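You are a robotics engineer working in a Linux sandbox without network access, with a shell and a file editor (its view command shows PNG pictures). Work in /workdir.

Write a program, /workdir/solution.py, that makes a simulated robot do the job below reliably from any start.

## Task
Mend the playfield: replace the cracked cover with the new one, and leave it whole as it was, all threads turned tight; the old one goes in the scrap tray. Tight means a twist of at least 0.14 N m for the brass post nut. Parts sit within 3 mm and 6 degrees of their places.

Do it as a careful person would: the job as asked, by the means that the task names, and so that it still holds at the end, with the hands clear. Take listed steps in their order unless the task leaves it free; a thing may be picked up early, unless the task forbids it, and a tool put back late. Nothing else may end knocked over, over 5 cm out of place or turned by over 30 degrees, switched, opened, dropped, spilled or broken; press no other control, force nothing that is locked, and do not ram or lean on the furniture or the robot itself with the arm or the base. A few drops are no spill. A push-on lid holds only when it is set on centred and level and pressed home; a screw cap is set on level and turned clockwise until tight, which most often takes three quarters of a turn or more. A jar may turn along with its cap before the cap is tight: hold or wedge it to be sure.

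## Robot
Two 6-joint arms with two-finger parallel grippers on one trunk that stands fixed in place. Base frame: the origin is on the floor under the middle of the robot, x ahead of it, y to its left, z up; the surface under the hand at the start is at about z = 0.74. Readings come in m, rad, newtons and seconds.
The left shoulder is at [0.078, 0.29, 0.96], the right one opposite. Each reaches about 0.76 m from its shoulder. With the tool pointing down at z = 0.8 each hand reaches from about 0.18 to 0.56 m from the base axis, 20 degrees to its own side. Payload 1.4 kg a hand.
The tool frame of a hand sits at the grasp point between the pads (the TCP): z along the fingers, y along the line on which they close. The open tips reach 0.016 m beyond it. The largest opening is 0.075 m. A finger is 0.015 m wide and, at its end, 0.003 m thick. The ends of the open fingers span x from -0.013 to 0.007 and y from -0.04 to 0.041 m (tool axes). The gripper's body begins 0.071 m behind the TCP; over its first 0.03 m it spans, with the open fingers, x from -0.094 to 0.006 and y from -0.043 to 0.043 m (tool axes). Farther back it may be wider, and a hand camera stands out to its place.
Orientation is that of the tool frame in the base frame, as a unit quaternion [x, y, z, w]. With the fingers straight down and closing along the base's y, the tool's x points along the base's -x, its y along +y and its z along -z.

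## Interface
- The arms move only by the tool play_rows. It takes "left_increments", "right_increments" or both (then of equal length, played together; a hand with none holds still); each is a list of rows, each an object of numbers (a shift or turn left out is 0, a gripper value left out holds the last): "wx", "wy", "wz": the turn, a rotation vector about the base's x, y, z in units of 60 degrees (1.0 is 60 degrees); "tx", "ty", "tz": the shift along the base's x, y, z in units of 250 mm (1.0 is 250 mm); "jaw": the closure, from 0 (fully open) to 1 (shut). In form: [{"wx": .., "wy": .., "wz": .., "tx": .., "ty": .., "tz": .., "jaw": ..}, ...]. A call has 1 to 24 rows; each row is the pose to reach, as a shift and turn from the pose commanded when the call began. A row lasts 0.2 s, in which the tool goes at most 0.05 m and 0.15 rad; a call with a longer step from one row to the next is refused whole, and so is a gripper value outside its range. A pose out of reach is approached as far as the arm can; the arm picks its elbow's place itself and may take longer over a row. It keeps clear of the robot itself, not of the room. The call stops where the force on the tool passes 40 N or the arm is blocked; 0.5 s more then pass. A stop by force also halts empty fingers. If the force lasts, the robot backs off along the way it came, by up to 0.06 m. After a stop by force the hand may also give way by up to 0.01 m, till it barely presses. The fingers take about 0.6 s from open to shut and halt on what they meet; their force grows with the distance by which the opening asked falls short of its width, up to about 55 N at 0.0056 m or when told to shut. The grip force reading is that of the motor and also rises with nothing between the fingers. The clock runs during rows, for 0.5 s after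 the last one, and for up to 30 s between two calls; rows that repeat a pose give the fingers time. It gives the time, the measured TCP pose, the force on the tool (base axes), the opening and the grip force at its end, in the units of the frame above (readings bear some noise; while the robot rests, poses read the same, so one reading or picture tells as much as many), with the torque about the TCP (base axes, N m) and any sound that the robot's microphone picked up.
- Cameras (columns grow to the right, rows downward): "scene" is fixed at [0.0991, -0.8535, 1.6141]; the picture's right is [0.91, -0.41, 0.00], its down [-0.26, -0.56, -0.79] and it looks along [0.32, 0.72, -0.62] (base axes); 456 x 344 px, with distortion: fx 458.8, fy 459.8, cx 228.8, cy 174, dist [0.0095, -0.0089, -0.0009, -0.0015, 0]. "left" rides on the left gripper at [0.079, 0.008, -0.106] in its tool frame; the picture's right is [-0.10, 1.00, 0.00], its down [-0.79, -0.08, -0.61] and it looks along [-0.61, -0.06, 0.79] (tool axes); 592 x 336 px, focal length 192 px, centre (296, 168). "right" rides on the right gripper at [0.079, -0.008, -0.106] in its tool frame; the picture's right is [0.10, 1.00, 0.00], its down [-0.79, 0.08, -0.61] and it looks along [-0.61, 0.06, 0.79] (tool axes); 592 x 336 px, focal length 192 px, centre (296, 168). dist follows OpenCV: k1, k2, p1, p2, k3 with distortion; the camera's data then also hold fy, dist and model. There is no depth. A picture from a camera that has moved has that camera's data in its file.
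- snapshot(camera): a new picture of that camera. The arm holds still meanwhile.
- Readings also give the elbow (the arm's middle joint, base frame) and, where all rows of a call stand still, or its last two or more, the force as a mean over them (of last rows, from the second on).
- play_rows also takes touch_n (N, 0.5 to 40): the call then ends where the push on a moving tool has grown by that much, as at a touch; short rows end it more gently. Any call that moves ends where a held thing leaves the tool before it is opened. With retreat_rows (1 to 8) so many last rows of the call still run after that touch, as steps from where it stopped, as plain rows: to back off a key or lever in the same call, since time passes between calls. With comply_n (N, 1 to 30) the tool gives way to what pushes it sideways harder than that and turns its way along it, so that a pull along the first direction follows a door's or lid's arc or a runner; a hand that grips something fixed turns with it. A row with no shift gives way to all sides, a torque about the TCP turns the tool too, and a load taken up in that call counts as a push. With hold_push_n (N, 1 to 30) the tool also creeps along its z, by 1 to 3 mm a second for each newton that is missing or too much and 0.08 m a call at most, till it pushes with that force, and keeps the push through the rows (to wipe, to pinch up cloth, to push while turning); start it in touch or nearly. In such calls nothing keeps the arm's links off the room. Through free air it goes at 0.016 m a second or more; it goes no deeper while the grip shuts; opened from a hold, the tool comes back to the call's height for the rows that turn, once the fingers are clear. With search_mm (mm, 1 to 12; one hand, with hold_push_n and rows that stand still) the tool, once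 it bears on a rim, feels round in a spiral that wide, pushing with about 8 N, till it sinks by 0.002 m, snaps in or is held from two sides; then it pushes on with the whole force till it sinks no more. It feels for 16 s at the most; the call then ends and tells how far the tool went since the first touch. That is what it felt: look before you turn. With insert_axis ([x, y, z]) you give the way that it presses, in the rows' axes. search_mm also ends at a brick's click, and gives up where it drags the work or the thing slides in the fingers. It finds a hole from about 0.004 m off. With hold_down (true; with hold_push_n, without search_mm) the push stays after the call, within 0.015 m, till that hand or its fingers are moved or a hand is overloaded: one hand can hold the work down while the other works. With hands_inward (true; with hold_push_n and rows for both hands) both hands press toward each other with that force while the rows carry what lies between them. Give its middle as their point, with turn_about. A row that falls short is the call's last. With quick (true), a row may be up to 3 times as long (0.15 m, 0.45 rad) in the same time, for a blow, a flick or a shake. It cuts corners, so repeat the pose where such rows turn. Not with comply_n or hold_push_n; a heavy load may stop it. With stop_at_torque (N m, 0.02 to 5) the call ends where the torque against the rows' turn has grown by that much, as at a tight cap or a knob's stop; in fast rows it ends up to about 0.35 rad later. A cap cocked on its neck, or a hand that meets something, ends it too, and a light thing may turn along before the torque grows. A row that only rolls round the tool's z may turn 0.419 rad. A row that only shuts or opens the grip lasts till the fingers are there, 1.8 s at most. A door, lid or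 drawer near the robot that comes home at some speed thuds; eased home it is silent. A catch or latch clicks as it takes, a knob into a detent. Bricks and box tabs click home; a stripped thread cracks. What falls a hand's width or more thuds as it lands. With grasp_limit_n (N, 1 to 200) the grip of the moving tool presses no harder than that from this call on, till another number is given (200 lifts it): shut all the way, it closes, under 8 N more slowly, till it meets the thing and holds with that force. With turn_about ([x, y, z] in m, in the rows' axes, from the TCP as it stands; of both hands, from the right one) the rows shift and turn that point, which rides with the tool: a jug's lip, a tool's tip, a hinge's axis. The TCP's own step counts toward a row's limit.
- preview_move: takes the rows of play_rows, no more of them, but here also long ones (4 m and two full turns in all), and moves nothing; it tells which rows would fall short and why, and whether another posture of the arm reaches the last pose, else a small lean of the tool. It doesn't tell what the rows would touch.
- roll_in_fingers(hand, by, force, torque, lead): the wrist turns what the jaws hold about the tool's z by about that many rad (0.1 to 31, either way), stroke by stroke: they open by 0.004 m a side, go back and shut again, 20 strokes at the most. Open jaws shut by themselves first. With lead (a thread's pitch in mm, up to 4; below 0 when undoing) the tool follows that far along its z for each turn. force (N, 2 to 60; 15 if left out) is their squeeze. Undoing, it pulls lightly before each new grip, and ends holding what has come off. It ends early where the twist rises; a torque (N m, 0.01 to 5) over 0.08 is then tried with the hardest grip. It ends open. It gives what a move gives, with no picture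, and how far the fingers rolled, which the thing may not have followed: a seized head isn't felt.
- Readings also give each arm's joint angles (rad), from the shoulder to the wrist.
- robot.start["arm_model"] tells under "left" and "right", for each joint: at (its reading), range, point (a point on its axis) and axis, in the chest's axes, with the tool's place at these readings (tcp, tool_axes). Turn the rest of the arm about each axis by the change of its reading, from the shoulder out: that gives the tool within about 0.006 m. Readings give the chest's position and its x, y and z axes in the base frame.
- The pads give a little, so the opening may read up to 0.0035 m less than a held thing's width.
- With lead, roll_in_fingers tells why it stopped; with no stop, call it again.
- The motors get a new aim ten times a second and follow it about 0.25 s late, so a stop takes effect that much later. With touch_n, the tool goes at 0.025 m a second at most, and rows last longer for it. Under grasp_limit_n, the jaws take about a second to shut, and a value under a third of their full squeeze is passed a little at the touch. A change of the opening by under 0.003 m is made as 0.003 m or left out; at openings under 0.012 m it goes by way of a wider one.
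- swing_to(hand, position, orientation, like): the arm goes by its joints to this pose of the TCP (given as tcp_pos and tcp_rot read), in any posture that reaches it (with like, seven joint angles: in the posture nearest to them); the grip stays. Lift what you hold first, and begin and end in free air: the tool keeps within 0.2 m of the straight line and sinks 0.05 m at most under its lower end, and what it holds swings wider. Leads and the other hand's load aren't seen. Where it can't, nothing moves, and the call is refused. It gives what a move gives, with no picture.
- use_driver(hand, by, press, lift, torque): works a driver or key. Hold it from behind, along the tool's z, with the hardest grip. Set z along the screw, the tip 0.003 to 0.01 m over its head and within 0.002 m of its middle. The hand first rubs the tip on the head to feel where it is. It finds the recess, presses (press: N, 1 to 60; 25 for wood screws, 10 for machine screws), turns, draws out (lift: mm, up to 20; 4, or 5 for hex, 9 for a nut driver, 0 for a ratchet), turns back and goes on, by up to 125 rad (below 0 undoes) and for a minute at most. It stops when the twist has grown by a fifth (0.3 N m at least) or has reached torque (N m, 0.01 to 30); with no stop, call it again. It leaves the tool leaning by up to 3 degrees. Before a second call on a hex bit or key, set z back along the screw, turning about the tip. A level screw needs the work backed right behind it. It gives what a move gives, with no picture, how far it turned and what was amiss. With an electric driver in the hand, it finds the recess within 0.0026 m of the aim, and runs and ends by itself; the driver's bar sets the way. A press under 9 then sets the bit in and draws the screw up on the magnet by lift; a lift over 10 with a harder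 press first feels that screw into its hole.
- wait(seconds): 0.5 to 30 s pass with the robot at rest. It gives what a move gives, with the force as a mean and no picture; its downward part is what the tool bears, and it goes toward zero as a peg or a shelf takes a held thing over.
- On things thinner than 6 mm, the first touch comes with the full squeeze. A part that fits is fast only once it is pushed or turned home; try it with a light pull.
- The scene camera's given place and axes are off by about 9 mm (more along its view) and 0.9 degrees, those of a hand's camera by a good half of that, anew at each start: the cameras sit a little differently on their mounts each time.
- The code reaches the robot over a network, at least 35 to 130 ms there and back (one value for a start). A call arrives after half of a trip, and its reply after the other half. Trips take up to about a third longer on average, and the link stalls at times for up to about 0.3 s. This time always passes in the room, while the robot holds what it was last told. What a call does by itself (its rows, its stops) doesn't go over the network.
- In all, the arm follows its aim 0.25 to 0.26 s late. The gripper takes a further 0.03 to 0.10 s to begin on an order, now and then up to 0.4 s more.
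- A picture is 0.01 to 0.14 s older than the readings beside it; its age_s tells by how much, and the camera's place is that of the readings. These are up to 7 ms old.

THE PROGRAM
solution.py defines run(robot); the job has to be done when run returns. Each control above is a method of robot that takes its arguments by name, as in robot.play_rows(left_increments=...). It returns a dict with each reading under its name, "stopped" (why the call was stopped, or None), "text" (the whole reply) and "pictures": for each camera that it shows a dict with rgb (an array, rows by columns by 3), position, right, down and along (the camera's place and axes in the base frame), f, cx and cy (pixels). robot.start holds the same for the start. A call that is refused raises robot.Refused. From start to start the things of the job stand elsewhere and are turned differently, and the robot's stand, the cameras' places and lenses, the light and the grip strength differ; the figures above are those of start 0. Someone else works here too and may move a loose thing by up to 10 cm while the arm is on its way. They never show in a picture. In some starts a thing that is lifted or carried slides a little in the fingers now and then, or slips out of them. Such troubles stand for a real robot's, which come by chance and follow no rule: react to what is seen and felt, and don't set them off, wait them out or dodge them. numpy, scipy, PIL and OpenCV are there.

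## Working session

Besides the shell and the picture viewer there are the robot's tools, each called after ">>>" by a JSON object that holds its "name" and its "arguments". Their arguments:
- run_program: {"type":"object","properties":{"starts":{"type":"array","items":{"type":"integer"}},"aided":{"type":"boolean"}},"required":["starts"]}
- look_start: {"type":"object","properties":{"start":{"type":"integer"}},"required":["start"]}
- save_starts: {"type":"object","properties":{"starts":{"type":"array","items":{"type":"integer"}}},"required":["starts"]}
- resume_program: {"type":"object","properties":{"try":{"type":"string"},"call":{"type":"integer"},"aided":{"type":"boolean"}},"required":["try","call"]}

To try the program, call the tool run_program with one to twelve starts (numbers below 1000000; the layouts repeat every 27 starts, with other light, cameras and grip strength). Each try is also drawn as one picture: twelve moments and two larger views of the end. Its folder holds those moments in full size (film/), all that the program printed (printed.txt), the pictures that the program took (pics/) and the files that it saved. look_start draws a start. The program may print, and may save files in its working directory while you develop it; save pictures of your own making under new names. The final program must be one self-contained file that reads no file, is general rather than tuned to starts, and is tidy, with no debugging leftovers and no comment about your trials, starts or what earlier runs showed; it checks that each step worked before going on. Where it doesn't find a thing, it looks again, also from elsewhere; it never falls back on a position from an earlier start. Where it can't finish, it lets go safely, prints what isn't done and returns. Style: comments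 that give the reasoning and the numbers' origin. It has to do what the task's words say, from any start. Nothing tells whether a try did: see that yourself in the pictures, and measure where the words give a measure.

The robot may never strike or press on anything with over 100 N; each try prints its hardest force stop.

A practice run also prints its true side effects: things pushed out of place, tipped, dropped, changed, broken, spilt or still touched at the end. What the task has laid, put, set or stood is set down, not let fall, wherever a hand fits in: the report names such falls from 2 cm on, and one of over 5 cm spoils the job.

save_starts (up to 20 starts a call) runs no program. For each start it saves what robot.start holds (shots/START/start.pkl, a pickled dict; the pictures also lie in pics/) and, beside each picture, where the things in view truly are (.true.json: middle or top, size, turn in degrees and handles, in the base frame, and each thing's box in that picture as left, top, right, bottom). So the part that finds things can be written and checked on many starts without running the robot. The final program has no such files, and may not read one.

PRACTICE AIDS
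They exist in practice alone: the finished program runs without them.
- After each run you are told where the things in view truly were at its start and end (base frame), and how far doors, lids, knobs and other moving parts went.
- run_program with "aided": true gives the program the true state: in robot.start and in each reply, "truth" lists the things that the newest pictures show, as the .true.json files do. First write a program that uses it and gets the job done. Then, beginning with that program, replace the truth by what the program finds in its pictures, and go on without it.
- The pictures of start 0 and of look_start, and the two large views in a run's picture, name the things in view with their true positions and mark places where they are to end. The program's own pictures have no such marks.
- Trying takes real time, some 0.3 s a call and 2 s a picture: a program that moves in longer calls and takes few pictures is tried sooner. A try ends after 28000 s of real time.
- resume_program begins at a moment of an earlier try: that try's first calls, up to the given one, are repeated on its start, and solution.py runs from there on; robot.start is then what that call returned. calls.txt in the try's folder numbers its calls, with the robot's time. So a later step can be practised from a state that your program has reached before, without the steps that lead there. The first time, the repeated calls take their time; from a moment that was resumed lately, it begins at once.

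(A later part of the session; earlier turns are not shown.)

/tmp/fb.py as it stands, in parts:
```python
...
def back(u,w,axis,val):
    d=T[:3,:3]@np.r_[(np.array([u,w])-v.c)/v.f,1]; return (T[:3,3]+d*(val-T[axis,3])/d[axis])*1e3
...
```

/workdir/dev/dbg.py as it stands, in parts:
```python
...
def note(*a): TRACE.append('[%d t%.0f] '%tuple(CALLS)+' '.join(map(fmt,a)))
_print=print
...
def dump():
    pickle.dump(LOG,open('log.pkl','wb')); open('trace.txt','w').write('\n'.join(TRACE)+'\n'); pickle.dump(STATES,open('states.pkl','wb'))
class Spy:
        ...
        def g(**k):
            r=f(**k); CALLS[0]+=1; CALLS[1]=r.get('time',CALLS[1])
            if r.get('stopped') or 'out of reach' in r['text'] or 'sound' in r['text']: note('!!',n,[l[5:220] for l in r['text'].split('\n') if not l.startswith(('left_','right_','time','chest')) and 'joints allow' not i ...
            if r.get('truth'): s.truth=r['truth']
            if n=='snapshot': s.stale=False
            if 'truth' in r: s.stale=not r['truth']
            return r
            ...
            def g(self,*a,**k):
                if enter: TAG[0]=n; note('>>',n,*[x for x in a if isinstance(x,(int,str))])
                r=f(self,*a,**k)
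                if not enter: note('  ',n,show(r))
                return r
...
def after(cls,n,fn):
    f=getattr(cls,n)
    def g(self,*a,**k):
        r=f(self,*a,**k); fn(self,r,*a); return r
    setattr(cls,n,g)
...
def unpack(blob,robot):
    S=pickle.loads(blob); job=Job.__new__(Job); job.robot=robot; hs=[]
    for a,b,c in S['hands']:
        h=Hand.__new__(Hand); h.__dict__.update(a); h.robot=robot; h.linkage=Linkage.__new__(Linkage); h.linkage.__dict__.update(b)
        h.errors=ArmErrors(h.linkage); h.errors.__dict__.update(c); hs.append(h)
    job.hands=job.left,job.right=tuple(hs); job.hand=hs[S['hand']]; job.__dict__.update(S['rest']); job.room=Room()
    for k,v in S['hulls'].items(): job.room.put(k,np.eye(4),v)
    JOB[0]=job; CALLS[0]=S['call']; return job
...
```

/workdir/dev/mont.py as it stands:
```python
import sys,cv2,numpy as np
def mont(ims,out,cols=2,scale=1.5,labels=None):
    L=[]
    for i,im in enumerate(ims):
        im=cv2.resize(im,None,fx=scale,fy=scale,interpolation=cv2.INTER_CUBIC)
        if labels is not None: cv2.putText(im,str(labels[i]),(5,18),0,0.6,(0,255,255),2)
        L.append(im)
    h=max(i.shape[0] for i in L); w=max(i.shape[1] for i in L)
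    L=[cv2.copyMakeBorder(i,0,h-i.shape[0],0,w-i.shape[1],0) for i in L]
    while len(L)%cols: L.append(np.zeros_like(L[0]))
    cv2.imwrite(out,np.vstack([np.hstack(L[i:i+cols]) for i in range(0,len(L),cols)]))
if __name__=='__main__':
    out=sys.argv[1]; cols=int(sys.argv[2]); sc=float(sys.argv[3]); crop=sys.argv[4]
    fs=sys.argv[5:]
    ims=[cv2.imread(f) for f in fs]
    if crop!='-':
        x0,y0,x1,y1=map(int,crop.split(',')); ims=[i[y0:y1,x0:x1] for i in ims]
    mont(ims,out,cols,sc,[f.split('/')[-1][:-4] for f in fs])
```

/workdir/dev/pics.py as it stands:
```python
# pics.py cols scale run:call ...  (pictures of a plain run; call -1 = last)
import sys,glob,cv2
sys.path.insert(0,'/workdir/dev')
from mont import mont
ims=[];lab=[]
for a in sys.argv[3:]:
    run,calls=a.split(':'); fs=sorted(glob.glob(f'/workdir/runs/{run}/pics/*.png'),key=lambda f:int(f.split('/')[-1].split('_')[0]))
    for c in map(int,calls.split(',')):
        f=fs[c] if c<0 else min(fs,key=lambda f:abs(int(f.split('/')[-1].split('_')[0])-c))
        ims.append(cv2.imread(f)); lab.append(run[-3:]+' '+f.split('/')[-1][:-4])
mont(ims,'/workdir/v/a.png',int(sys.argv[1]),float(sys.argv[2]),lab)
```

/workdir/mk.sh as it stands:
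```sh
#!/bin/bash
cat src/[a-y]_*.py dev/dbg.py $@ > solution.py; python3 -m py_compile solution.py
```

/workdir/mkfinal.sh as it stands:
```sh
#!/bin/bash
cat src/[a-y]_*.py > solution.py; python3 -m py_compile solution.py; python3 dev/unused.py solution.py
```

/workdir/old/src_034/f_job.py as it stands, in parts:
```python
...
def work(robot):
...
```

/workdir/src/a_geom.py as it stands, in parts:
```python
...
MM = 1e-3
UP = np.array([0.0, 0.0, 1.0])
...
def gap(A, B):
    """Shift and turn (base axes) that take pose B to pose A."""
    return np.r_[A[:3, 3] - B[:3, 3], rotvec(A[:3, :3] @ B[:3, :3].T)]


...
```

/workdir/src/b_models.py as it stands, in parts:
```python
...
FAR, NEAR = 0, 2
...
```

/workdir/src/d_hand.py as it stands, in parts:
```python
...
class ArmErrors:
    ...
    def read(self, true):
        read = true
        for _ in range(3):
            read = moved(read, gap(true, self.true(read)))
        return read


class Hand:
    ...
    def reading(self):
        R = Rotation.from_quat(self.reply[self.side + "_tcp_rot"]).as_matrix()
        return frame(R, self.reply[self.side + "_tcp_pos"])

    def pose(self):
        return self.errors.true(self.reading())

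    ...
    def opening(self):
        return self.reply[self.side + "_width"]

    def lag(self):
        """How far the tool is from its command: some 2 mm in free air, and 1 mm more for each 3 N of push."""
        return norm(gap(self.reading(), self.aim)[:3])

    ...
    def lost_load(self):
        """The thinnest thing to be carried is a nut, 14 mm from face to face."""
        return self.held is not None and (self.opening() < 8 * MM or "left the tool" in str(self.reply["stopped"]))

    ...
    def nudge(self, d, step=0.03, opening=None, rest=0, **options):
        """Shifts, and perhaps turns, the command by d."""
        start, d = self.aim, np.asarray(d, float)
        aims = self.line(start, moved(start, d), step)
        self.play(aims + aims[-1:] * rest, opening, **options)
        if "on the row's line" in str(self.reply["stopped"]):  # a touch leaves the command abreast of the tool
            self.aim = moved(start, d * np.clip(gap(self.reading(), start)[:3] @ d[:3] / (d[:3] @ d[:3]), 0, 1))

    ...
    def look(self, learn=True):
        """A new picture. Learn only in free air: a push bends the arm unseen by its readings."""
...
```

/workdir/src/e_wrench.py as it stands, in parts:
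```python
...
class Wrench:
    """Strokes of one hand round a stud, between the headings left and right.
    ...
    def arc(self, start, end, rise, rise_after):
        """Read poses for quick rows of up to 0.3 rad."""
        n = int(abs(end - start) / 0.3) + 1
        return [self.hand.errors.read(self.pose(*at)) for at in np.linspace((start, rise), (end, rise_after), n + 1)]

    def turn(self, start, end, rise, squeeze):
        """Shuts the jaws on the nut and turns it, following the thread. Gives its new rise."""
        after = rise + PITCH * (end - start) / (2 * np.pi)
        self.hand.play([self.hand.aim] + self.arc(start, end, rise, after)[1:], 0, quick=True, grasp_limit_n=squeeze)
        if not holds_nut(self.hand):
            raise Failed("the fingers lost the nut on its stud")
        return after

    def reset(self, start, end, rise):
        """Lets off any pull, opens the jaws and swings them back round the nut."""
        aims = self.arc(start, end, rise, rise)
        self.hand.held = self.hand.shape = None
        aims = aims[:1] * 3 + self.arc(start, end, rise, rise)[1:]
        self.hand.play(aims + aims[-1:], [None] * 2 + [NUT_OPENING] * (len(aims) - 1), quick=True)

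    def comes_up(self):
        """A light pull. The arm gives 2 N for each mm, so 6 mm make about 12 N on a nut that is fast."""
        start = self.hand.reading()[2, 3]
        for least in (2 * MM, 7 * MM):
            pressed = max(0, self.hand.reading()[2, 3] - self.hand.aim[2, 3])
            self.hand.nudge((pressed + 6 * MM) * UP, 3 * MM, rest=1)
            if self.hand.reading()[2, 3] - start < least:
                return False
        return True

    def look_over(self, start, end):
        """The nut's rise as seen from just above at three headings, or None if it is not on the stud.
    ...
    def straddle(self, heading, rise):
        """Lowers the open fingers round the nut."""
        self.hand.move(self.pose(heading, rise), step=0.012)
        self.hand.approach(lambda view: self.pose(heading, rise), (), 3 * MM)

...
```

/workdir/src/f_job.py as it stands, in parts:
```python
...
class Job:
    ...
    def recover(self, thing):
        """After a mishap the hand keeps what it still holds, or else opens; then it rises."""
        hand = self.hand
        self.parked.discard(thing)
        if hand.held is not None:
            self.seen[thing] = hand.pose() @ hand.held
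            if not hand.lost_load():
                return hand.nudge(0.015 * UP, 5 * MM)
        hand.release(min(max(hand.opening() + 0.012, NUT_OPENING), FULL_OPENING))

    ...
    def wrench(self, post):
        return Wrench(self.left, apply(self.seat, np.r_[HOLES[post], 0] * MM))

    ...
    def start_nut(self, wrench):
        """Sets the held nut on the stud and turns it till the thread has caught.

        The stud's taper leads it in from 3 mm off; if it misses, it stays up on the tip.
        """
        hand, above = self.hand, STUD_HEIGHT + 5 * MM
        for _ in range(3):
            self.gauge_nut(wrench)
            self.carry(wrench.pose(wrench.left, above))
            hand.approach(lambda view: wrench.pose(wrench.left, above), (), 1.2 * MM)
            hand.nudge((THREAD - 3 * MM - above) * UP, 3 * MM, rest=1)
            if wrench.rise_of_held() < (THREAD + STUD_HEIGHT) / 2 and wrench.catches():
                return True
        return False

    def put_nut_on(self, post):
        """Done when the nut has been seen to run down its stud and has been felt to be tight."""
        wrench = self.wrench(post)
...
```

```bash
cd /workdir && cut -c1-260 runs/053_start474/trace.txt; grep -h "wrench \[" runs/0[2-4]*/trace.txt | sed 's/.*wrench//' | awk '{print $2}' | sort | uniq -c
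```

```text
[73 t0]    wrench [ 35.  -83.9  36.1]
[79 t197]    look_over 0.2mm
[81 t198]    approach [-0.5 -1.  -1.6]
[82 t198] straddle true-want [0.5 1.  1.6] [0.3 0.1 0.2] true-model [0.3 0.1 0. ] [-0.1 -0.  -0.2] lag [-0.   1.1  1.6] [ 0.4 -0.   0.4] w 33.9 n 215 q [ 17.  62.   0.  50.  58.  60. -60.]
[84 t200] shut     true-want [0.3 0.4 0. ] [0.2 0.1 0. ] true-model [-0.1  0.  -0.3] [-0.  -0.  -0.1] lag [0.1 0.6 0.4] [0.3 0.  0.2] w 18.9 n 220 q [ 17.  62.   0.  50.  58.  59. -60.]
[86 t203] turned   true-want [0.2 0.2 0.3] [-0.9  0.7 -0.3] true-model [ 3.3 -0.2  3.2] [-0.4 -0.4  0.1] lag [-3.3  0.5 -2.7] [-0.6  1.2 -0.3] w 18.6 n 205 q [ 30.  61.   0.  52.  57. 122.  63.]
[89 t206] pulled   true-want [0.2 0.2 0.3] [-1.   0.7  0.3] true-model [-0.3  2.7 -2.8] [-0.   0.4  0.1] lag [ 0.6 -2.5 -8.9] [-0.9  0.3  0.2] w 18.6 n 206 q [ 30.  62.   0.  50.  58. 122.  64.]
[91 t209] reset    true-want [ 2.8 -0.9  1.3] [ 0.1 -0.1  0.4] true-model [ 3.4 -1.5  2.4] [-0.1 -0.7 -0.1] lag [-0.6  0.6 -0.9] [0.2 0.6 0.5] w 33.6 n 213 q [ 17.  62.   0.  50.  57.  60. -60.]
[93 t210] shut     true-want [ 0.2  1.  -2.8] [0.1 0.1 0.3] true-model [-0.1  0.8 -0.5] [0.1 0.  0. ] lag [ 0.3  0.2 -2.3] [0.  0.1 0.3] w 18.6 n 213 q [ 17.  62.   0.  51.  57.  59. -60.]
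[95 t213] turned   true-want [-0.3 -0.1 -2.3] [-0.9  0.9 -0.5] true-model [ 3.1 -0.2  2.2] [-0.3 -0.5  0.1] lag [-3.6  0.1 -4.3] [-0.6  1.5 -0.4] w 18.6 n 212 q [ 30.  62.   0.  51.  57. 122.  63.]
[98 t216] pulled   true-want [-0.3 -0.1 -2.1] [-1.4  1.2 -0.1] true-model [-0.8  2.3 -2.9] [0.1 0.5 0.1] lag [  0.4  -2.4 -11.4] [-1.5  0.7 -0. ] w 18.6 n 210 q [ 30.  62.   0.  50.  58. 121.  63.]
[100 t219] reset    true-want [ 8.  -1.2  9.7] [-1.  -1.4  0.4] true-model [ 6.7 -1.   5.7] [-0.7 -1.2  0.1] lag [ 1.4 -0.3  3.8] [-0.4 -0.2  0.3] w 33.6 n 236 q [ 17.  61.   0.  50.  57.  59. -60.]
[102 t221] shut     true-want [ 0.6 -1.   6.9] [-1.5  0.2  0.4] true-model [1.2 2.  0.9] [-0.1 -0.1  0.2] lag [-0.4 -3.   5.8] [-1.3  0.3  0.3] w 0.0 n 272 q [ 17.  61.   0.  50.  57.  58. -60.]
[103 t224] lost
[104 t224] turned   true-want [1.7 0.8 7.7] [ 0.2  0.1 -0.4] true-model [ 4.3 -1.7  5.2] [-0.4 -0.7  0.1] lag [-2.7  2.5  2.4] [ 0.6  0.8 -0.5] w 0.0 n 198 q [ 30.  61.   0.  50.  58. 123.  63.]
[106 t227]    pulls 3 [5.8, 4.9, 9.6] 5.800
[107 t227] pulled   true-want [-0.9  1.6 10.8] [ 0.5  0.2 -0.2] true-model [-1.2 -0.4 -1.4] [ 0.2  0.2 -0.2] lag [ 0.4  1.9 -2.4] [ 0.4  0.  -0. ] w 0.0 n 205 q [ 30.  61.   0.  49.  59. 123.  63.]
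[109 t230] reset    true-want [ 8.2 -1.5  9.7] [-1.4 -1.4  0.5] true-model [ 6.6 -0.9  5.8] [-1.  -1.3  0.1] lag [ 1.7 -0.7  3.7] [-0.4 -0.   0.4] w 33.9 n 248 q [ 17.  62.   0.  50.  57.  59. -60.]
[111 t232] open  -84 true-want [ 8.2 -1.3  9.6] [-1.8 -1.5  0.5] true-model [2.2 2.  1.5] [-0.1 -0.2  0.2] lag [ 6.3 -3.5  7.4] [-1.7 -1.3  0.4] w 33.9 n 244 q [ 17.  61.   0.  50.  56.  58. -60.]
[113 t233] open  -54 true-want [10.2  0.9  9.5] [-1.5 -1.8  0.3] true-model [3.1 2.6 2.1] [-0.2 -0.2  0.1] lag [ 7.3 -1.9  6.7] [-1.3 -1.6  0.2] w 33.9 n 252 q [ 19.  49.   0.  74.  29.  72. -27.]
[115 t235] open  -24 true-want [ 0.8  4.1 -1.9] [-0.1  0.1  0. ] true-model [0.8 2.7 0.7] [-0.1 -0.1  0.2] lag [-0.1  1.4 -2.5] [-0.1  0.2 -0.2] w 33.9 n 242 q [23. 47.  0. 82. 21. 91.  1.]
[117 t237] open    6 true-want [2.5 1.9 2.6] [-0.4 -0.5 -0.1] true-model [1.  2.1 0.6] [-0.1  0.   0.1] lag [ 1.6 -0.3  1.8] [-0.3 -0.6 -0.1] w 33.9 n 303 q [ 27.  49.   0.  75.  29. 110.  30.]
[119 t239] open   36 true-want [1.5 2.7 2.6] [-0.2  0.1 -0.1] true-model [ 0.3  2.  -0.2] [0.1 0.2 0. ] lag [1.2 0.6 2.6] [-0.3 -0.  -0.1] w 33.9 n 198 q [ 30.  61.   0.  51.  57. 123.  63.]
[121 t240] open    6 true-want [-0.1  0.5 -1.5] [0.1 0.2 0.5] true-model [-0.3 -0.2 -0.2] [-0.   0.1 -0.2] lag [ 0.2  0.7 -1.1] [0.2 0.  0.7] w 33.9 n 304 q [ 27.  50.   0.  75.  30. 110.  31.]
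[123 t242] open  -24 true-want [-0.7  0.8 -1.6] [0.2 0.2 0.6] true-model [-0.5  0.2  0.7] [ 0.  -0.1 -0. ] lag [-0.3  0.7 -2.2] [0.2 0.2 0.6] w 33.9 n 240 q [23. 47.  0. 82. 22. 91.  2.]
[125 t244] open  -54 true-want [ 3.  -0.4  2.2] [ 0.1 -0.5  0.7] true-model [ 1.3 -0.1  0.9] [ 0.  -0.  -0.1] lag [ 1.7 -0.2  1.1] [ 0.1 -0.5  0.8] w 33.9 n 238 q [ 20.  50.   0.  75.  30.  73. -26.]
[127 t246] open  -84 true-want [1.9 0.5 1.7] [ 0.1 -0.4  0.4] true-model [ 0.1 -0.2 -0.1] [-0.1 -0.1 -0.1] lag [1.8 0.7 1.6] [ 0.2 -0.3  0.5] w 33.9 n 217 q [ 17.  61.   0.  51.  57.  60. -60.]
    136 10.
      8 15.
     13 20.
      7 25.
     10 30.
     12 35.
```

```bash
cd /workdir && cat > dev/e32.py <<'EOF'
# resume at the far nut; slower swings
STEP=[0.3]
def _arc(self,start,end,rise,rise_after):
    n=int(abs(end-start)/STEP[0])+1
    return [self.hand.errors.read(self.pose(*at)) for at in np.linspace((start,rise),(end,rise_after),n+1)]
Wrench.arc=_arc
def exp(robot):
    job=unpack(pickle.load(open('/workdir/runs/052_start474/states.pkl','rb'))[73],robot)
    for h in job.hands: h.reply=robot.start
    h=job.left; w=job.wrench(FAR)
    def m(tag,heading,rise):
        v=h.look(learn=False); g=gap(v.tool,w.pose(heading,rise)); r=gap(v.tool,h.pose())
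        note(STEP[0],tag,'true-want',g[:3]/MM,'true-model',r[:3]/MM,'lag',gap(h.reading(),h.aim)[:3]/MM,'w %.1f'%(h.opening()*1e3))
    rise=w.look_over(w.left,w.right); w.straddle(w.right,rise); m('straddle',w.right,rise)
    for STEP[0] in (.09,.09,.09,.09,.12,.12,.12,.15,.15,.15,.2,.2,.2):
        try: rise=w.turn(w.right,w.left,rise,30)
        except Failed: note('lost'); break
        m('turned  ',w.left,rise)
        z=h.reading()[2,3]; up=w.comes_up(); note('    pull',up,'dz %.1f'%((h.reading()[2,3]-z)*1e3),'lag',gap(h.reading(),h.aim)[:3]/MM)
        w.reset(w.left,w.right,rise); m('reset   ',w.right,rise)
def run(robot):
    try: exp(Spy(robot))
    except Exception: _print(traceback.format_exc()[-350:])
    dump()
EOF
./mk.sh dev/e32.py
```

```text
(no output)
```

>>> {"name": "resume_program", "arguments": {"try": "052_start474", "call": 73, "aided": true}}

```text
start 474: the program ran to its end; ended at 365 s after 88 calls; force stops 0; side effects: none; picture: runs/054_start474/film.png
truly, at the start (base frame, m): new cover middle [0.329, 0.163, 0.755], turned -45.0 degrees; brass post nut middle [0.543, 0.084, 0.803], turned -78.0 degrees; brass post nut middle [0.445, 0.027, 0.803], turned -78.0 degrees; cracked cover middle [0.494, 0.056, 0.794], turned -78.0 degrees; scrap top [0.535, -0.176, 0.744], turned -78.0 degrees; cover rest middle [0.319, 0.162, 0.747], turned -45.0 degrees; scrap tray middle [0.535, -0.176, 0.752], turned -78.0 degrees
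truly, at the end (base frame, m): new cover middle [0.329, 0.163, 0.755], turned -45.0 degrees; brass post nut middle [0.543, 0.084, 0.806], turned 80.0 degrees; brass post nut middle [0.417, 0.077, 0.772], turned -142.0 degrees; cracked cover middle [0.493, 0.056, 0.794], turned -78.0 degrees; playfield leaflet middle [0.734, 0.069, 0.873], turned -78.0 degrees; cover rest middle [0.319, 0.162, 0.747], turned -45.0 degrees; scrap tray middle [0.535, -0.176, 0.752], turned -78.0 degrees; long shooter spring middle [0.573, -0.434, 0.784], turned -78.0 degrees; spring peg block middle [0.583, -0.482, 0.75], turned -78.0 degrees; shooter rod middle [0.621, -0.669, 0.841], turned -78.0 degrees
```

```bash
cd /workdir && cut -c1-200 runs/054_start474/trace.txt
```

```text
[73 t0]    wrench [ 35.  -83.9  36.1]
[79 t197]    look_over 0.2mm
[85 t201]    approach [-1.2 -0.9 -2.7] [ 1.1 -1.3  4.4] [-0.5 -0.8  1.8]
[86 t201] 0.300 straddle true-want [ 0.5  0.8 -1.8] true-model [ 0.6  1.1 -0.3] lag [-0.4  1.4 -2.5] w 33.9
[89 t208] 0.090 turned   true-want [0.2 0.3 0.5] true-model [-0.1  1.2 -0.2] lag [ 0.2 -0.9  0.6] w 18.6
[90 t210]     pull False dz 1.6 lag [ 0.6 -1.8 -4.4]
[93 t217] 0.090 reset    true-want [1.1 0.5 0.9] true-model [ 0.1 -0.4  0.5] lag [1.  0.9 0.4] w 33.6
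[96 t224] 0.090 turned   true-want [0.4 0.3 1.1] true-model [-0.4  1.3 -0.2] lag [ 0.8 -1.   1.2] w 18.6
[97 t226]     pull False dz 1.5 lag [ 1.1 -1.9 -4.5]
[100 t233] 0.090 reset    true-want [2.  0.3 2. ] true-model [ 0.3 -0.1  0.4] lag [1.7 0.4 1.5] w 33.6
[103 t240] 0.090 turned   true-want [-0.5 -0.3 -0.1] true-model [-0.4  0.9 -0.4] lag [-0.1 -1.1  0.2] w 18.6
[104 t242]     pull False dz 1.3 lag [ 0.2 -1.9 -4.7]
[107 t249] 0.090 reset    true-want [1.9 0.1 1.8] true-model [ 0.3 -0.5  0.7] lag [1.7 0.5 1. ] w 33.6
[110 t257] 0.090 turned   true-want [-0.3 -0.1 -0.9] true-model [-0.2  1.7 -0.6] lag [-0.2 -1.8 -0.5] w 18.6
[111 t258]     pull False dz 1.2 lag [ 0.2 -1.7 -5.3]
[114 t265] 0.090 reset    true-want [0.8 0.1 1.1] true-model [ 0.2 -0.4  0.3] lag [0.6 0.5 0.8] w 33.6
[116 t271] 0.120 turned   true-want [-0.2 -0.   1. ] true-model [-0.3  0.7 -0.1] lag [ 0.1 -0.7  0.9] w 18.6
[117 t272]     pull False dz 1.6 lag [ 0.2 -1.2 -4.4]
[119 t278] 0.120 reset    true-want [1.1 0.6 1.6] true-model [ 0.4 -0.2  0.2] lag [0.7 0.8 1.3] w 33.6
[121 t283] 0.120 turned   true-want [0.4 0.4 1.4] true-model [ 0.1  1.4 -0.3] lag [ 0.3 -1.   1.6] w 18.6
[122 t284]     pull False dz 1.6 lag [ 1.3 -1.3 -4.4]
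[124 t290] 0.120 reset    true-want [0.9 0.4 2.2] true-model [ 0.5 -0.4  0.4] lag [0.5 0.8 1.7] w 33.6
[126 t295] 0.120 turned   true-want [-0.4 -0.2  1. ] true-model [-0.1  1.  -0.2] lag [-0.4 -1.1  1.1] w 18.6
[127 t296]     pull False dz 1.5 lag [ 0.5 -1.1 -4.5]
[129 t302] 0.120 reset    true-want [2.3 0.5 2.2] true-model [ 0.6 -0.3  0.8] lag [1.7 0.8 1.2] w 33.6
[131 t306] 0.150 turned   true-want [-0.1  0.  -1. ] true-model [ 0.1  1.8 -1.1] lag [-0.2 -1.8  0. ] w 18.6
[132 t308]     pull False dz 0.7 lag [ 0.4 -1.5 -5.3]
[134 t312] 0.150 reset    true-want [0.8 0.9 2. ] true-model [0.3 0.  0.3] lag [0.5 0.9 1.6] w 33.6
[136 t317] 0.150 turned   true-want [-0.6 -0.5  0.3] true-model [ 0.4  1.3 -0.2] lag [-1.1 -1.7  0.4] w 18.6
[137 t319]     pull False dz 1.4 lag [ 0.2 -1.5 -4.6]
[139 t323] 0.150 reset    true-want [ 1.7 -0.6  3. ] true-model [ 0.3 -0.1  0.6] lag [ 1.5 -0.4  2.2] w 33.6
[141 t328] 0.150 turned   true-want [-0.2 -0.   0. ] true-model [-0.1  1.8 -0.3] lag [-0.2 -1.8  0.2] w 18.6
[142 t329]     pull False dz 1.1 lag [ 0.2 -2.  -4.9]
[144 t334] 0.150 reset    true-want [1.1 1.  2.7] true-model [-0.3 -0.2 -0.4] lag [1.5 1.1 3. ] w 33.6
[146 t338] 0.200 turned   true-want [-0.4 -0.3  1.3] true-model [1.9 0.5 1.5] lag [-2.3 -0.8  0. ] w 18.6
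[148 t340]     pull False dz 4.0 lag [ 0.5 -2.3 -8. ]
[150 t344] 0.200 reset    true-want [1.1 0.1 2.7] true-model [-0.7 -0.2 -0.6] lag [1.9 0.3 3.1] w 33.6
[152 t348] 0.200 turned   true-want [0.2 0.2 1.3] true-model [1.2 1.2 0.5] lag [-1.  -0.9  0.8] w 18.6
[154 t351]     pull False dz 3.2 lag [ 0.7 -2.1 -8.8]
[156 t355] 0.200 reset    true-want [ 1.3 -0.3  2.6] true-model [-0.6 -0.1 -0.6] lag [ 2.  -0.2  3.2] w 33.6
[158 t359] 0.200 turned   true-want [0.9 0.7 1.1] true-model [ 0.1  1.1 -0.1] lag [ 0.8 -0.5  1.2] w 18.6
[159 t361]     pull False dz 1.5 lag [ 1.5 -1.2 -4.5]
[161 t365] 0.200 reset    true-want [0.3 0.4 0.3] true-model [-0.5  0.3 -0.7] lag [0.9 0.1 0.9] w 33.6
```

```bash
cd /workdir && python3 - <<'EOF'
import re
p='src/e_wrench.py'; s=open(p).read()
a='''        """Read poses for quick rows of up to 0.3 rad."""
        n = int(abs(end - start) / 0.3) + 1
'''
b='''        """Read poses for quick rows of up to 0.3 rad.

        A leaning hand swings the whole arm round. If that is hurried, the tool strays by more than the
        7 mm that the open jaws have to spare; so the wrist, 0.2 m up the tool, goes 12 mm a row at most.
        """
        n = int(abs(end - start) / min(0.3, 0.012 / (0.2 * np.sin(self.lean)))) + 1
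'''
assert a in s; s=s.replace(a,b)
a='''        """A light pull. The arm gives 2 N for each mm, so 6 mm make about 12 N on a nut that is fast."""
'''
b='''        """A light pull. The arm gives 2 N for each mm, so 6 mm make about 12 N on a nut that is fast.

        The arm's own bending may pass for a rise, but then the tool stays far below its command.
        """
'''
assert a in s; s=s.replace(a,b)
a='''                return False
        return True

    def look_over'''
b='''                return False
        return self.hand.aim[2, 3] - self.hand.reading()[2, 3] < 6 * MM

    def look_over'''
assert a in s; s=s.replace(a,b)
open(p,'w').write(s)
p='src/f_job.py'; s=open(p).read()
a='''        """After a mishap the hand keeps what it still holds, or else opens; then it rises."""
        hand = self.hand
        self.parked.discard(thing)
        if hand.held is not None:
            self.seen[thing] = hand.pose() @ hand.held
            if not hand.lost_load():
                return hand.nudge(0.015 * UP, 5 * MM)
        hand.release'''
b='''        """After a mishap the hand rises. It keeps what it still holds, unless that is caught and holds it back."""
        hand = self.hand
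        self.parked.discard(thing)
        if hand.held is not None:
            self.seen[thing] = hand.pose() @ hand.held
            if not hand.lost_load():
                hand.nudge(0.015 * UP, 5 * MM, rest=1)
                if hand.lag() < 8 * MM:
                    return
                hand.nudge(-0.015 * UP, 5 * MM, rest=1)
        hand.release'''
assert a in s; s=s.replace(a,b)
open(p,'w').write(s)
EOF
cat > dev/e33.py <<'EOF'
# whole job, with the strokes logged
_t=Wrench.turn
def _turn(s,a,b,rise,sq):
    try: return _t(s,a,b,rise,sq)
    finally:
        h=s.hand; note('   turn lean %.0f'%np.degrees(s.lean),'rise %.1f'%(rise*1e3),'w %.1f'%(h.opening()*1e3),'lag',gap(h.reading(),h.aim)[:3]/MM)
Wrench.turn=_turn
after(Wrench,'reset',lambda s,r,*a: note('   reset lean %.0f'%np.degrees(s.lean),'lag',gap(s.hand.reading(),s.hand.aim)[:3]/MM))
_cu2=Wrench.comes_up
def _c2(s):
    h=s.hand; z=h.reading()[2,3]; r=_cu2(s)
    note('   pull',r,'dz %.1f'%((h.reading()[2,3]-z)*1e3),'lag',gap(h.reading(),h.aim)[:3]/MM)
    return r
Wrench.comes_up=_c2
def run(robot):
    try: work(Spy(robot))
    except Exception: _print(traceback.format_exc()[-600:])
    dump()
EOF
./mk.sh dev/e33.py
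```

```text
(no output)
```

>>> {"name": "run_program", "arguments": {"starts": [474], "aided": true}}

```text
start 474: the program ran to its end; ended at 1127 s after 461 calls; force stops 0; side effects: none; picture: runs/055_start474/film.png
truly, at the start (base frame, m): new cover middle [0.329, 0.163, 0.755], turned -45.0 degrees; brass post nut middle [0.543, 0.084, 0.803], turned -78.0 degrees; brass post nut middle [0.445, 0.027, 0.803], turned -78.0 degrees; cracked cover middle [0.494, 0.056, 0.794], turned -78.0 degrees; scrap top [0.535, -0.176, 0.744], turned -78.0 degrees; cover rest middle [0.319, 0.162, 0.747], turned -45.0 degrees; scrap tray middle [0.535, -0.176, 0.752], turned -78.0 degrees
truly, at the end (base frame, m): new cover middle [0.494, 0.055, 0.794], turned -79.0 degrees; brass post nut middle [0.445, 0.027, 0.803], turned -58.0 degrees; cracked cover middle [0.534, -0.182, 0.745], turned -79.0 degrees; scrap top [0.535, -0.176, 0.744], turned -78.0 degrees; long shooter spring middle [0.573, -0.434, 0.784], turned -78.0 degrees; spring peg block middle [0.583, -0.482, 0.75], turned -78.0 degrees; cover rest middle [0.319, 0.162, 0.747], turned -45.0 degrees; shooter rod middle [0.621, -0.669, 0.841], turned -78.0 degrees
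[314] A nut is tight: it holds 0.21 N m.
[393] A nut is tight: it holds 0.21 N m.
[430] A nut is tight: it holds 0.25 N m.
[458] A nut is tight: it holds 0.20 N m.
```

```bash
cd /workdir && grep -v "lean 10" runs/055_start474/trace.txt | cut -c1-150 | sed -n 20,200p | grep -v "pull False dz [01]" | head -130
```

```text
[49 t149]    pulls 11 [1.0, 0.9, 1.0, 9.9] 1.400
[49 t149]    pull True dz 9.9 lag [-0.1  0.8 -2.1]
[52 t156]    lower [-72. -66.  -2.] tilt 0
[55 t159] >> take_nut_off 0
[55 t159]    wrench [ 25.  -73.9  26.1]
[61 t167]    look_over 0.2mm
[65 t170]    approach [ 0.8 -0.4 -3.8] [ 0.7 -0.8  0.8]
[66 t174]    turn lean 25 rise 0.2 w 18.6 lag [-2.1 -1.3 -2.1]
[68 t176]    pull False dz 3.8 lag [  0.9  -3.1 -10.3]
[69 t181]    reset lean 25 lag [ 0.5 -0.1  2.5]
[70 t184]    turn lean 25 rise 0.4 w 18.9 lag [-0.6 -1.1  1.2]
[72 t190]    reset lean 25 lag [ 0.2 -0.2  2. ]
[73 t194]    turn lean 25 rise 0.6 w 18.6 lag [-3.  -1.4 -2.7]
[75 t197]    pull False dz 4.9 lag [ 0.3 -3.2 -9.8]
[76 t201]    reset lean 25 lag [ 0.3 -0.6  2.4]
[77 t205]    turn lean 25 rise 0.8 w 18.6 lag [ 1.1 -1.1  1.9]
[79 t211]    reset lean 25 lag [ 0.3 -0.4  2.2]
[80 t215]    turn lean 25 rise 1.1 w 18.9 lag [-3.9 -0.6 -3.5]
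[82 t218]    pull False dz 5.2 lag [  1.2  -3.  -10.3]
[83 t222]    reset lean 25 lag [-0.6  0.5  1.3]
[84 t227]    turn lean 25 rise 1.3 w 18.6 lag [-0.4 -1.6  1.5]
[86 t232]    reset lean 25 lag [-0.1  0.1  1.6]
[87 t236]    turn lean 25 rise 1.5 w 18.6 lag [-0.1 -2.   1.2]
[89 t242]    reset lean 25 lag [-0.5  0.2  1.4]
[90 t246]    turn lean 25 rise 1.7 w 18.9 lag [-0.  -1.8  1.2]
[92 t252]    reset lean 25 lag [-0.3  0.3  3.2]
[93 t256]    turn lean 25 rise 2.0 w 18.6 lag [-0.4 -0.5  1.5]
[95 t262]    reset lean 25 lag [0.8 0.3 2.5]
[96 t266]    turn lean 25 rise 2.2 w 18.6 lag [-0.2 -2.   1.3]
[98 t272]    reset lean 25 lag [ 0.4 -0.6  2.9]
[99 t276]    turn lean 25 rise 2.4 w 18.9 lag [ 0.1 -1.3  0. ]
[101 t282]    reset lean 25 lag [ 0.6 -0.1  1.4]
[102 t286]    turn lean 25 rise 2.6 w 18.9 lag [-0.4 -1.7  1.1]
[104 t291]    reset lean 25 lag [ 1.  -0.1  2.6]
[105 t295]    turn lean 25 rise 2.8 w 18.6 lag [-3.8 -1.5 -2.6]
[107 t298]    pull False dz 5.4 lag [ 0.7 -3.1 -9.2]
[108 t303]    reset lean 25 lag [0.6 0.3 2.9]
[109 t307]    turn lean 25 rise 3.1 w 18.6 lag [-0.6 -1.4  0.2]
[111 t313]    reset lean 25 lag [-0.1  0.1  3. ]
[112 t317]    turn lean 25 rise 3.3 w 18.9 lag [-3.  -0.5 -0.8]
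[114 t320]    pull False dz 5.0 lag [ 1.5 -2.8 -7.8]
[115 t324]    reset lean 25 lag [-0.2  0.2  1.4]
[116 t328]    turn lean 25 rise 3.5 w 18.6 lag [-2.2 -0.3 -1.4]
[118 t331]    pull False dz 5.0 lag [ 1.9 -2.2 -8.4]
[119 t335]    reset lean 25 lag [0.7 0.5 3.1]
[120 t339]    turn lean 25 rise 3.7 w 18.6 lag [-0.4 -2.3  0.9]
[122 t345]    reset lean 25 lag [-0.8  0.1  0.5]
[123 t349]    turn lean 25 rise 4.0 w 18.9 lag [-3.7 -1.5 -3.1]
[125 t352]    pull False dz 4.5 lag [  0.4  -3.5 -10.6]
[126 t356]    reset lean 25 lag [ 0.  -0.2  2.5]
[127 t360]    turn lean 25 rise 4.2 w 18.6 lag [-1.1 -1.7  0. ]
[129 t363]    pull False dz 3.2 lag [ 1.  -2.1 -8.8]
[130 t368]    reset lean 25 lag [ 0.4 -0.1  2.6]
[131 t372]    turn lean 25 rise 4.4 w 18.6 lag [-0.5 -1.7  1.1]
[133 t377]    reset lean 25 lag [ 0.3 -0.1  3.9]
[134 t382]    turn lean 25 rise 4.6 w 18.9 lag [-0.3 -1.1  1.1]
[135 t383]    pull False dz -0.2 lag [-0.7 -0.9 -6.2]
[136 t388]    reset lean 25 lag [ 0.7 -0.1  3.6]
[137 t392]    turn lean 25 rise 4.8 w 18.6 lag [-0.8 -1.1  4. ]
[139 t395]    pulls 22 [3.2, 1.4, -0.2, 10.4] 5.400
[139 t395]    pull True dz 10.4 lag [-1.4 -0.9 -1.6]
[142 t400]    lower [-96.  45.  -2.] tilt 0
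[144 t403]    park_nut [-96.  45.   0.] tilt 0 lean 25
[145 t403] >> scrap_old_cover
[148 t412]    tray (array([199.,  -0., -24.]), 179)
[160 t442]    approach [ -1.6   2.2 -41.2] [  0.8   0.9 -13.2] [1.5 1.  3.3] [-1.4 -1.6 -2.9] [0.8 0.3 1.8]
[163 t446]    held True [-5.  -9.2  9.2] [ 125.9 -107.5  -21.7]
[163 t446]    take_cover right lean 20 held [-5.  -9.2  9.2] w 0.044
[165 t452]    tray (array([200.,  -1., -24.]), 179)
[165 t452]    held True [-5.  -9.2  9.2] [ 125.8 -107.4  -21.6]
[168 t456]    lower [205.  -1.  -8.] tilt 0
[170 t458] >> scrap_old_cover
[172 t460]    tray (array([199.,  -0., -24.]), 0)
[174 t462] >> fit_new_cover
[176 t484]    new right 260 [-174. -134.   -9.] tilt 1 33 rest ('[-172. -134.   -7.] tilt 0', 34)
[184 t508]    approach [ -3.2   0.9 -40.3] [ 1.1  2.7 -8.6] [-0.6 -0.5 -4.3] [-0.5 -0.7 -1.1]
[187 t512]    held True [-2.8 -9.2  9.9] [ 125.9 -107.6  -22. ]
[187 t512]    take_cover right lean 20 held [-2.8 -9.2  9.9] w 0.044
[189 t517]    held True [-2.8 -9.2  9.9] [ 126.  -107.7  -22. ]
[191 t518]    held True [-2.8 -9.2  9.9] [ 126.  -107.7  -22. ]
[193 t520]    held True [-2.8 -9.2  9.8] [ 126.  -107.7  -22.1]
[195 t521]    held True [-2.8 -9.2  9.9] [ 126.  -107.7  -22. ]
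[197 t522]    held True [-2.8 -9.2  9.9] [ 126.  -107.7  -22. ]
[197 t522]    approach [ 2.5  0.6 -0.1] [-0.6 -2.1 -4.5] [3.4 1.4 3.6] [-1.6 -0.7 -2.4] [-0.4  0.4  1.2]
[199 t524]    held True [-2.8 -9.2  9.8] [ 126.  -107.7  -22. ]
[201 t527] >> fit_new_cover
[203 t529]    new right 349 [-34.   6.  31.] tilt 0 0 rest ('[-172. -134.   -7.] tilt 0', 34)
[203 t529] >> put_nut_on 0
[203 t529]    wrench [ 35.  -83.9  36.1]
[210 t562]    look_over None
[212 t565]    find_nut [-96.  45.   0.] tilt 0
[212 t565]    ready_nut True
[218 t572]    approach [  3.1  -1.  -38.6] [  1.3  -0.4 -14.3] [ 0.6 -0.7  1.2]
[219 t574]    take_nut left lean 36 rights 35 held [ 5.8  0.  19.5] w 0.019
[222 t579]    lower [-48.  32.  28.] tilt 0
[223 t579]    gauge [ 8.6 -0.  16.5]
[227 t583]    approach [ 3.1  1.7 -3.1] [ 0.8 -0.2  1.2]
[229 t585]    rise_of_held 5.0mm
[230 t590]    turn lean 35 rise 1.8 w 18.6 lag [-0.6  0.6  1.8]
[232 t593]    pulls 1 [4.2] 0
[232 t593]    pull False dz 4.2 lag [ 2.2  0.3 -7.8]
[232 t593]    catches True
[234 t600]    reset lean 35 lag [-1.5  0.1  1.4]
[235 t606]    turn lean 35 rise 4.5 w 18.9 lag [0.6 0.4 1.4]
[237 t612]    reset lean 35 lag [-1.  -0.5  1.3]
[238 t619]    turn lean 35 rise 4.3 w 18.9 lag [0.7 1.  1.2]
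[240 t625]    reset lean 35 lag [ 0.1 -0.3  2. ]
[241 t632]    turn lean 35 rise 4.0 w 18.9 lag [0.8 0.6 0.3]
[243 t638]    reset lean 35 lag [ 0.4 -0.3  2.6]
[244 t644]    turn lean 35 rise 3.7 w 18.9 lag [ 0.3 -0.   1.7]
[246 t651]    reset lean 35 lag [-0.3 -0.6  2. ]
[247 t657]    turn lean 35 rise 3.5 w 18.9 lag [0.6 0.7 1.6]
[249 t664]    reset lean 35 lag [0.2 0.3 1.9]
[250 t670]    turn lean 35 rise 3.2 w 18.9 lag [-0.1  0.1  0.6]
[252 t676]    reset lean 35 lag [0.1 0.  1.4]
[253 t682]    turn lean 35 rise 2.9 w 18.9 lag [1.2 0.1 0.9]
[255 t689]    reset lean 35 lag [-0.  -0.1  1.4]
[256 t695]    turn lean 35 rise 2.7 w 18.9 lag [0.7 0.1 1.5]
[258 t702]    reset lean 35 lag [0.1 0.2 1.6]
[259 t708]    turn lean 35 rise 2.4 w 18.9 lag [ 1.  -0.4  1.9]
[261 t714]    reset lean 35 lag [ 0.9 -1.   2.3]
[262 t720]    turn lean 35 rise 2.1 w 18.9 lag [0.7 0.7 1.1]
[264 t727]    reset lean 35 lag [ 0.4 -0.7  2.9]
[265 t733]    turn lean 35 rise 1.9 w 18.9 lag [ 0.9 -0.   0.9]
[267 t740]    reset lean 35 lag [0.4 0.7 1. ]
[268 t746]    turn lean 35 rise 1.6 w 18.9 lag [ 1.1 -0.1  0.5]
[270 t753]    reset lean 35 lag [-0.5 -0.3  0.9]
[271 t759]    turn lean 35 rise 1.3 w 18.9 lag [0.6 0.4 0.8]
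[273 t765]    reset lean 35 lag [0.2 0.1 1.3]
[274 t772]    turn lean 35 rise 1.1 w 18.9 lag [1.  0.2 0.9]
```

View /workdir/runs/055_start474/film.png

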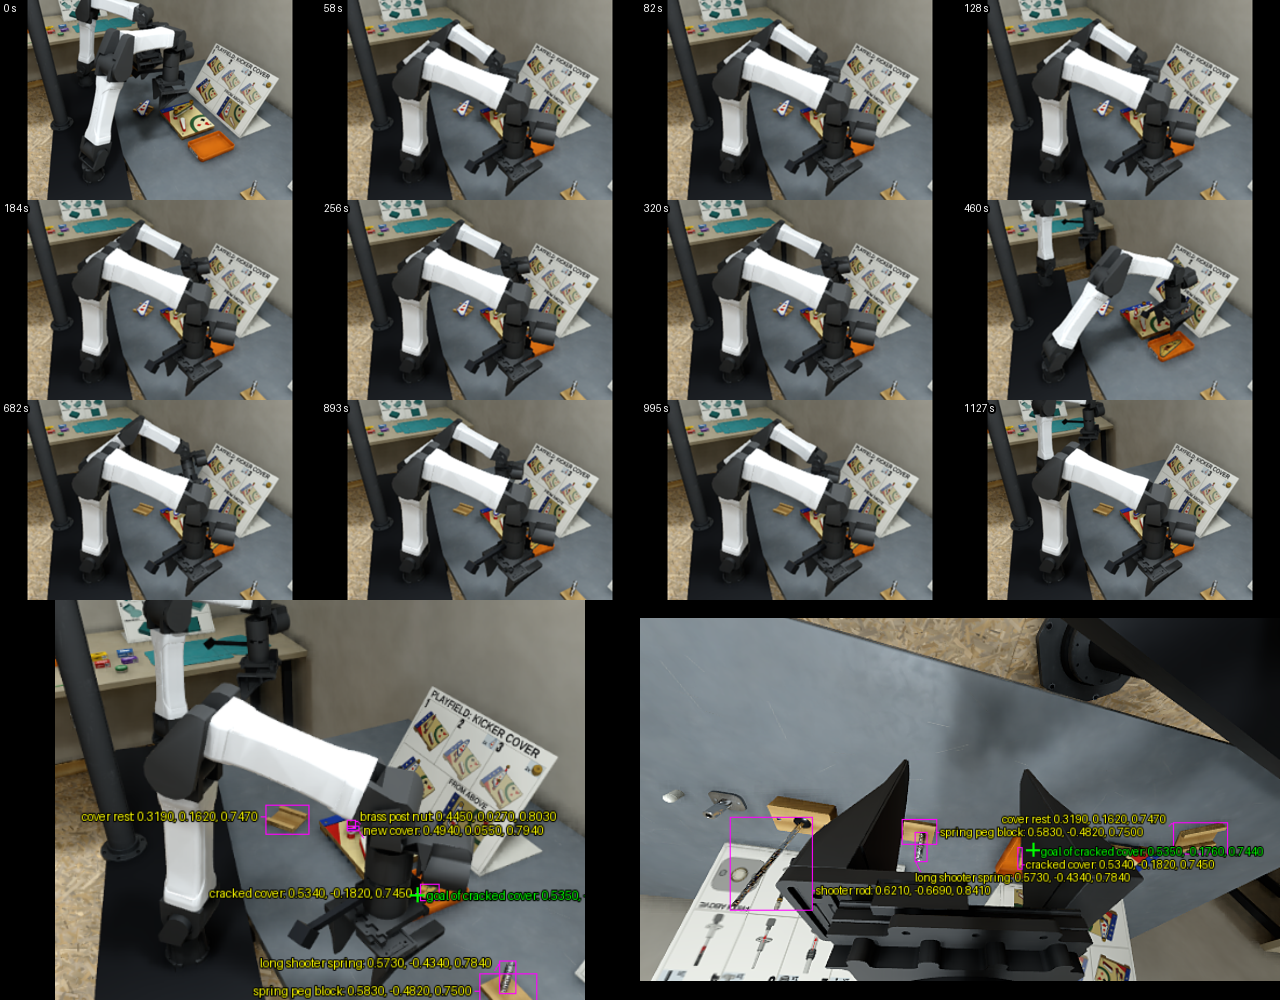

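```bash
cd /workdir && ./mkfinal.sh && cp solution.py old/final_056.py && rm -rf old/src_056 && cp -r src old/src_056 && awk 'length>120' solution.py | wc -l && python3 dev/pics.py 3 .8 051_start467:-5 051_start470:-5 051_start477:-5
```

```text
unused: ['run']
attrs never read: []
long lines []
0
```

View /workdir/v/a.png

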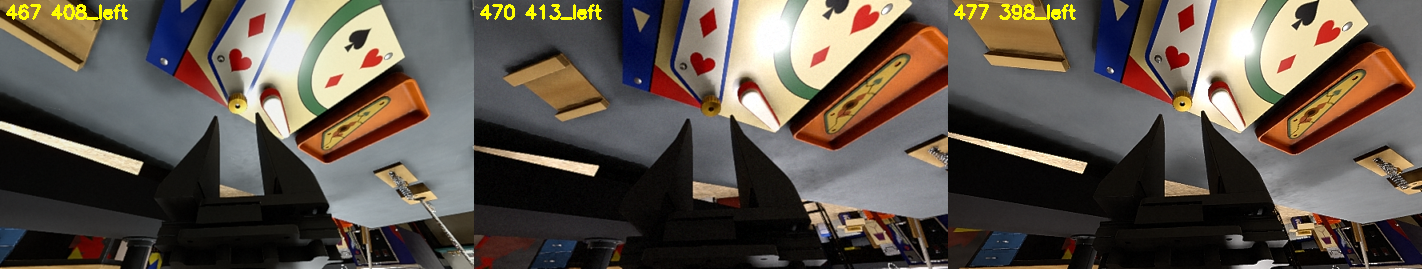

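>>> {"name": "run_program", "arguments": {"starts": [486]}}

```text
start 486: the program ran to its end; ended at 987 s after 416 calls; force stops 0; side effects: none; picture: runs/056_start486/film.png
truly, at the start (base frame, m): new cover middle [0.388, 0.198, 0.755], turned -79.0 degrees; brass post nut middle [0.543, 0.084, 0.803], turned -78.0 degrees; brass post nut middle [0.445, 0.027, 0.803], turned -78.0 degrees; cracked cover middle [0.494, 0.056, 0.794], turned -78.0 degrees; scrap top [0.535, -0.176, 0.744], turned -78.0 degrees; cover rest middle [0.38, 0.202, 0.747], turned -79.0 degrees; scrap tray middle [0.535, -0.176, 0.752], turned -78.0 degrees
truly, at the end (base frame, m): new cover middle [0.495, 0.055, 0.794], turned -79.0 degrees; brass post nut middle [0.543, 0.084, 0.803], turned -59.0 degrees; brass post nut middle [0.445, 0.027, 0.803], turned -65.0 degrees; cracked cover middle [0.537, -0.178, 0.745], turned -78.0 degrees; cover rest middle [0.38, 0.202, 0.747], turned -79.0 degrees; long shooter spring middle [0.573, -0.434, 0.784], turned -78.0 degrees; short barrel spring middle [0.583, -0.482, 0.759], turned -78.0 degrees; spring peg block middle [0.583, -0.482, 0.75], turned -78.0 degrees; brass shooter collar middle [0.593, -0.531, 0.755], turned -78.0 degrees; shooter rod middle [0.621, -0.669, 0.841], turned -78.0 degrees
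A nut is tight: it holds 0.20 N m.
A nut is tight: it holds 0.22 N m.
A nut is tight: it holds 0.22 N m.
A nut is tight: it holds 0.23 N m.
```

```bash
uptime
```

```text
 02:53:45 up 1 day,  5:44,  0 users,  load average: 0.23, 0.08, 0.02
```

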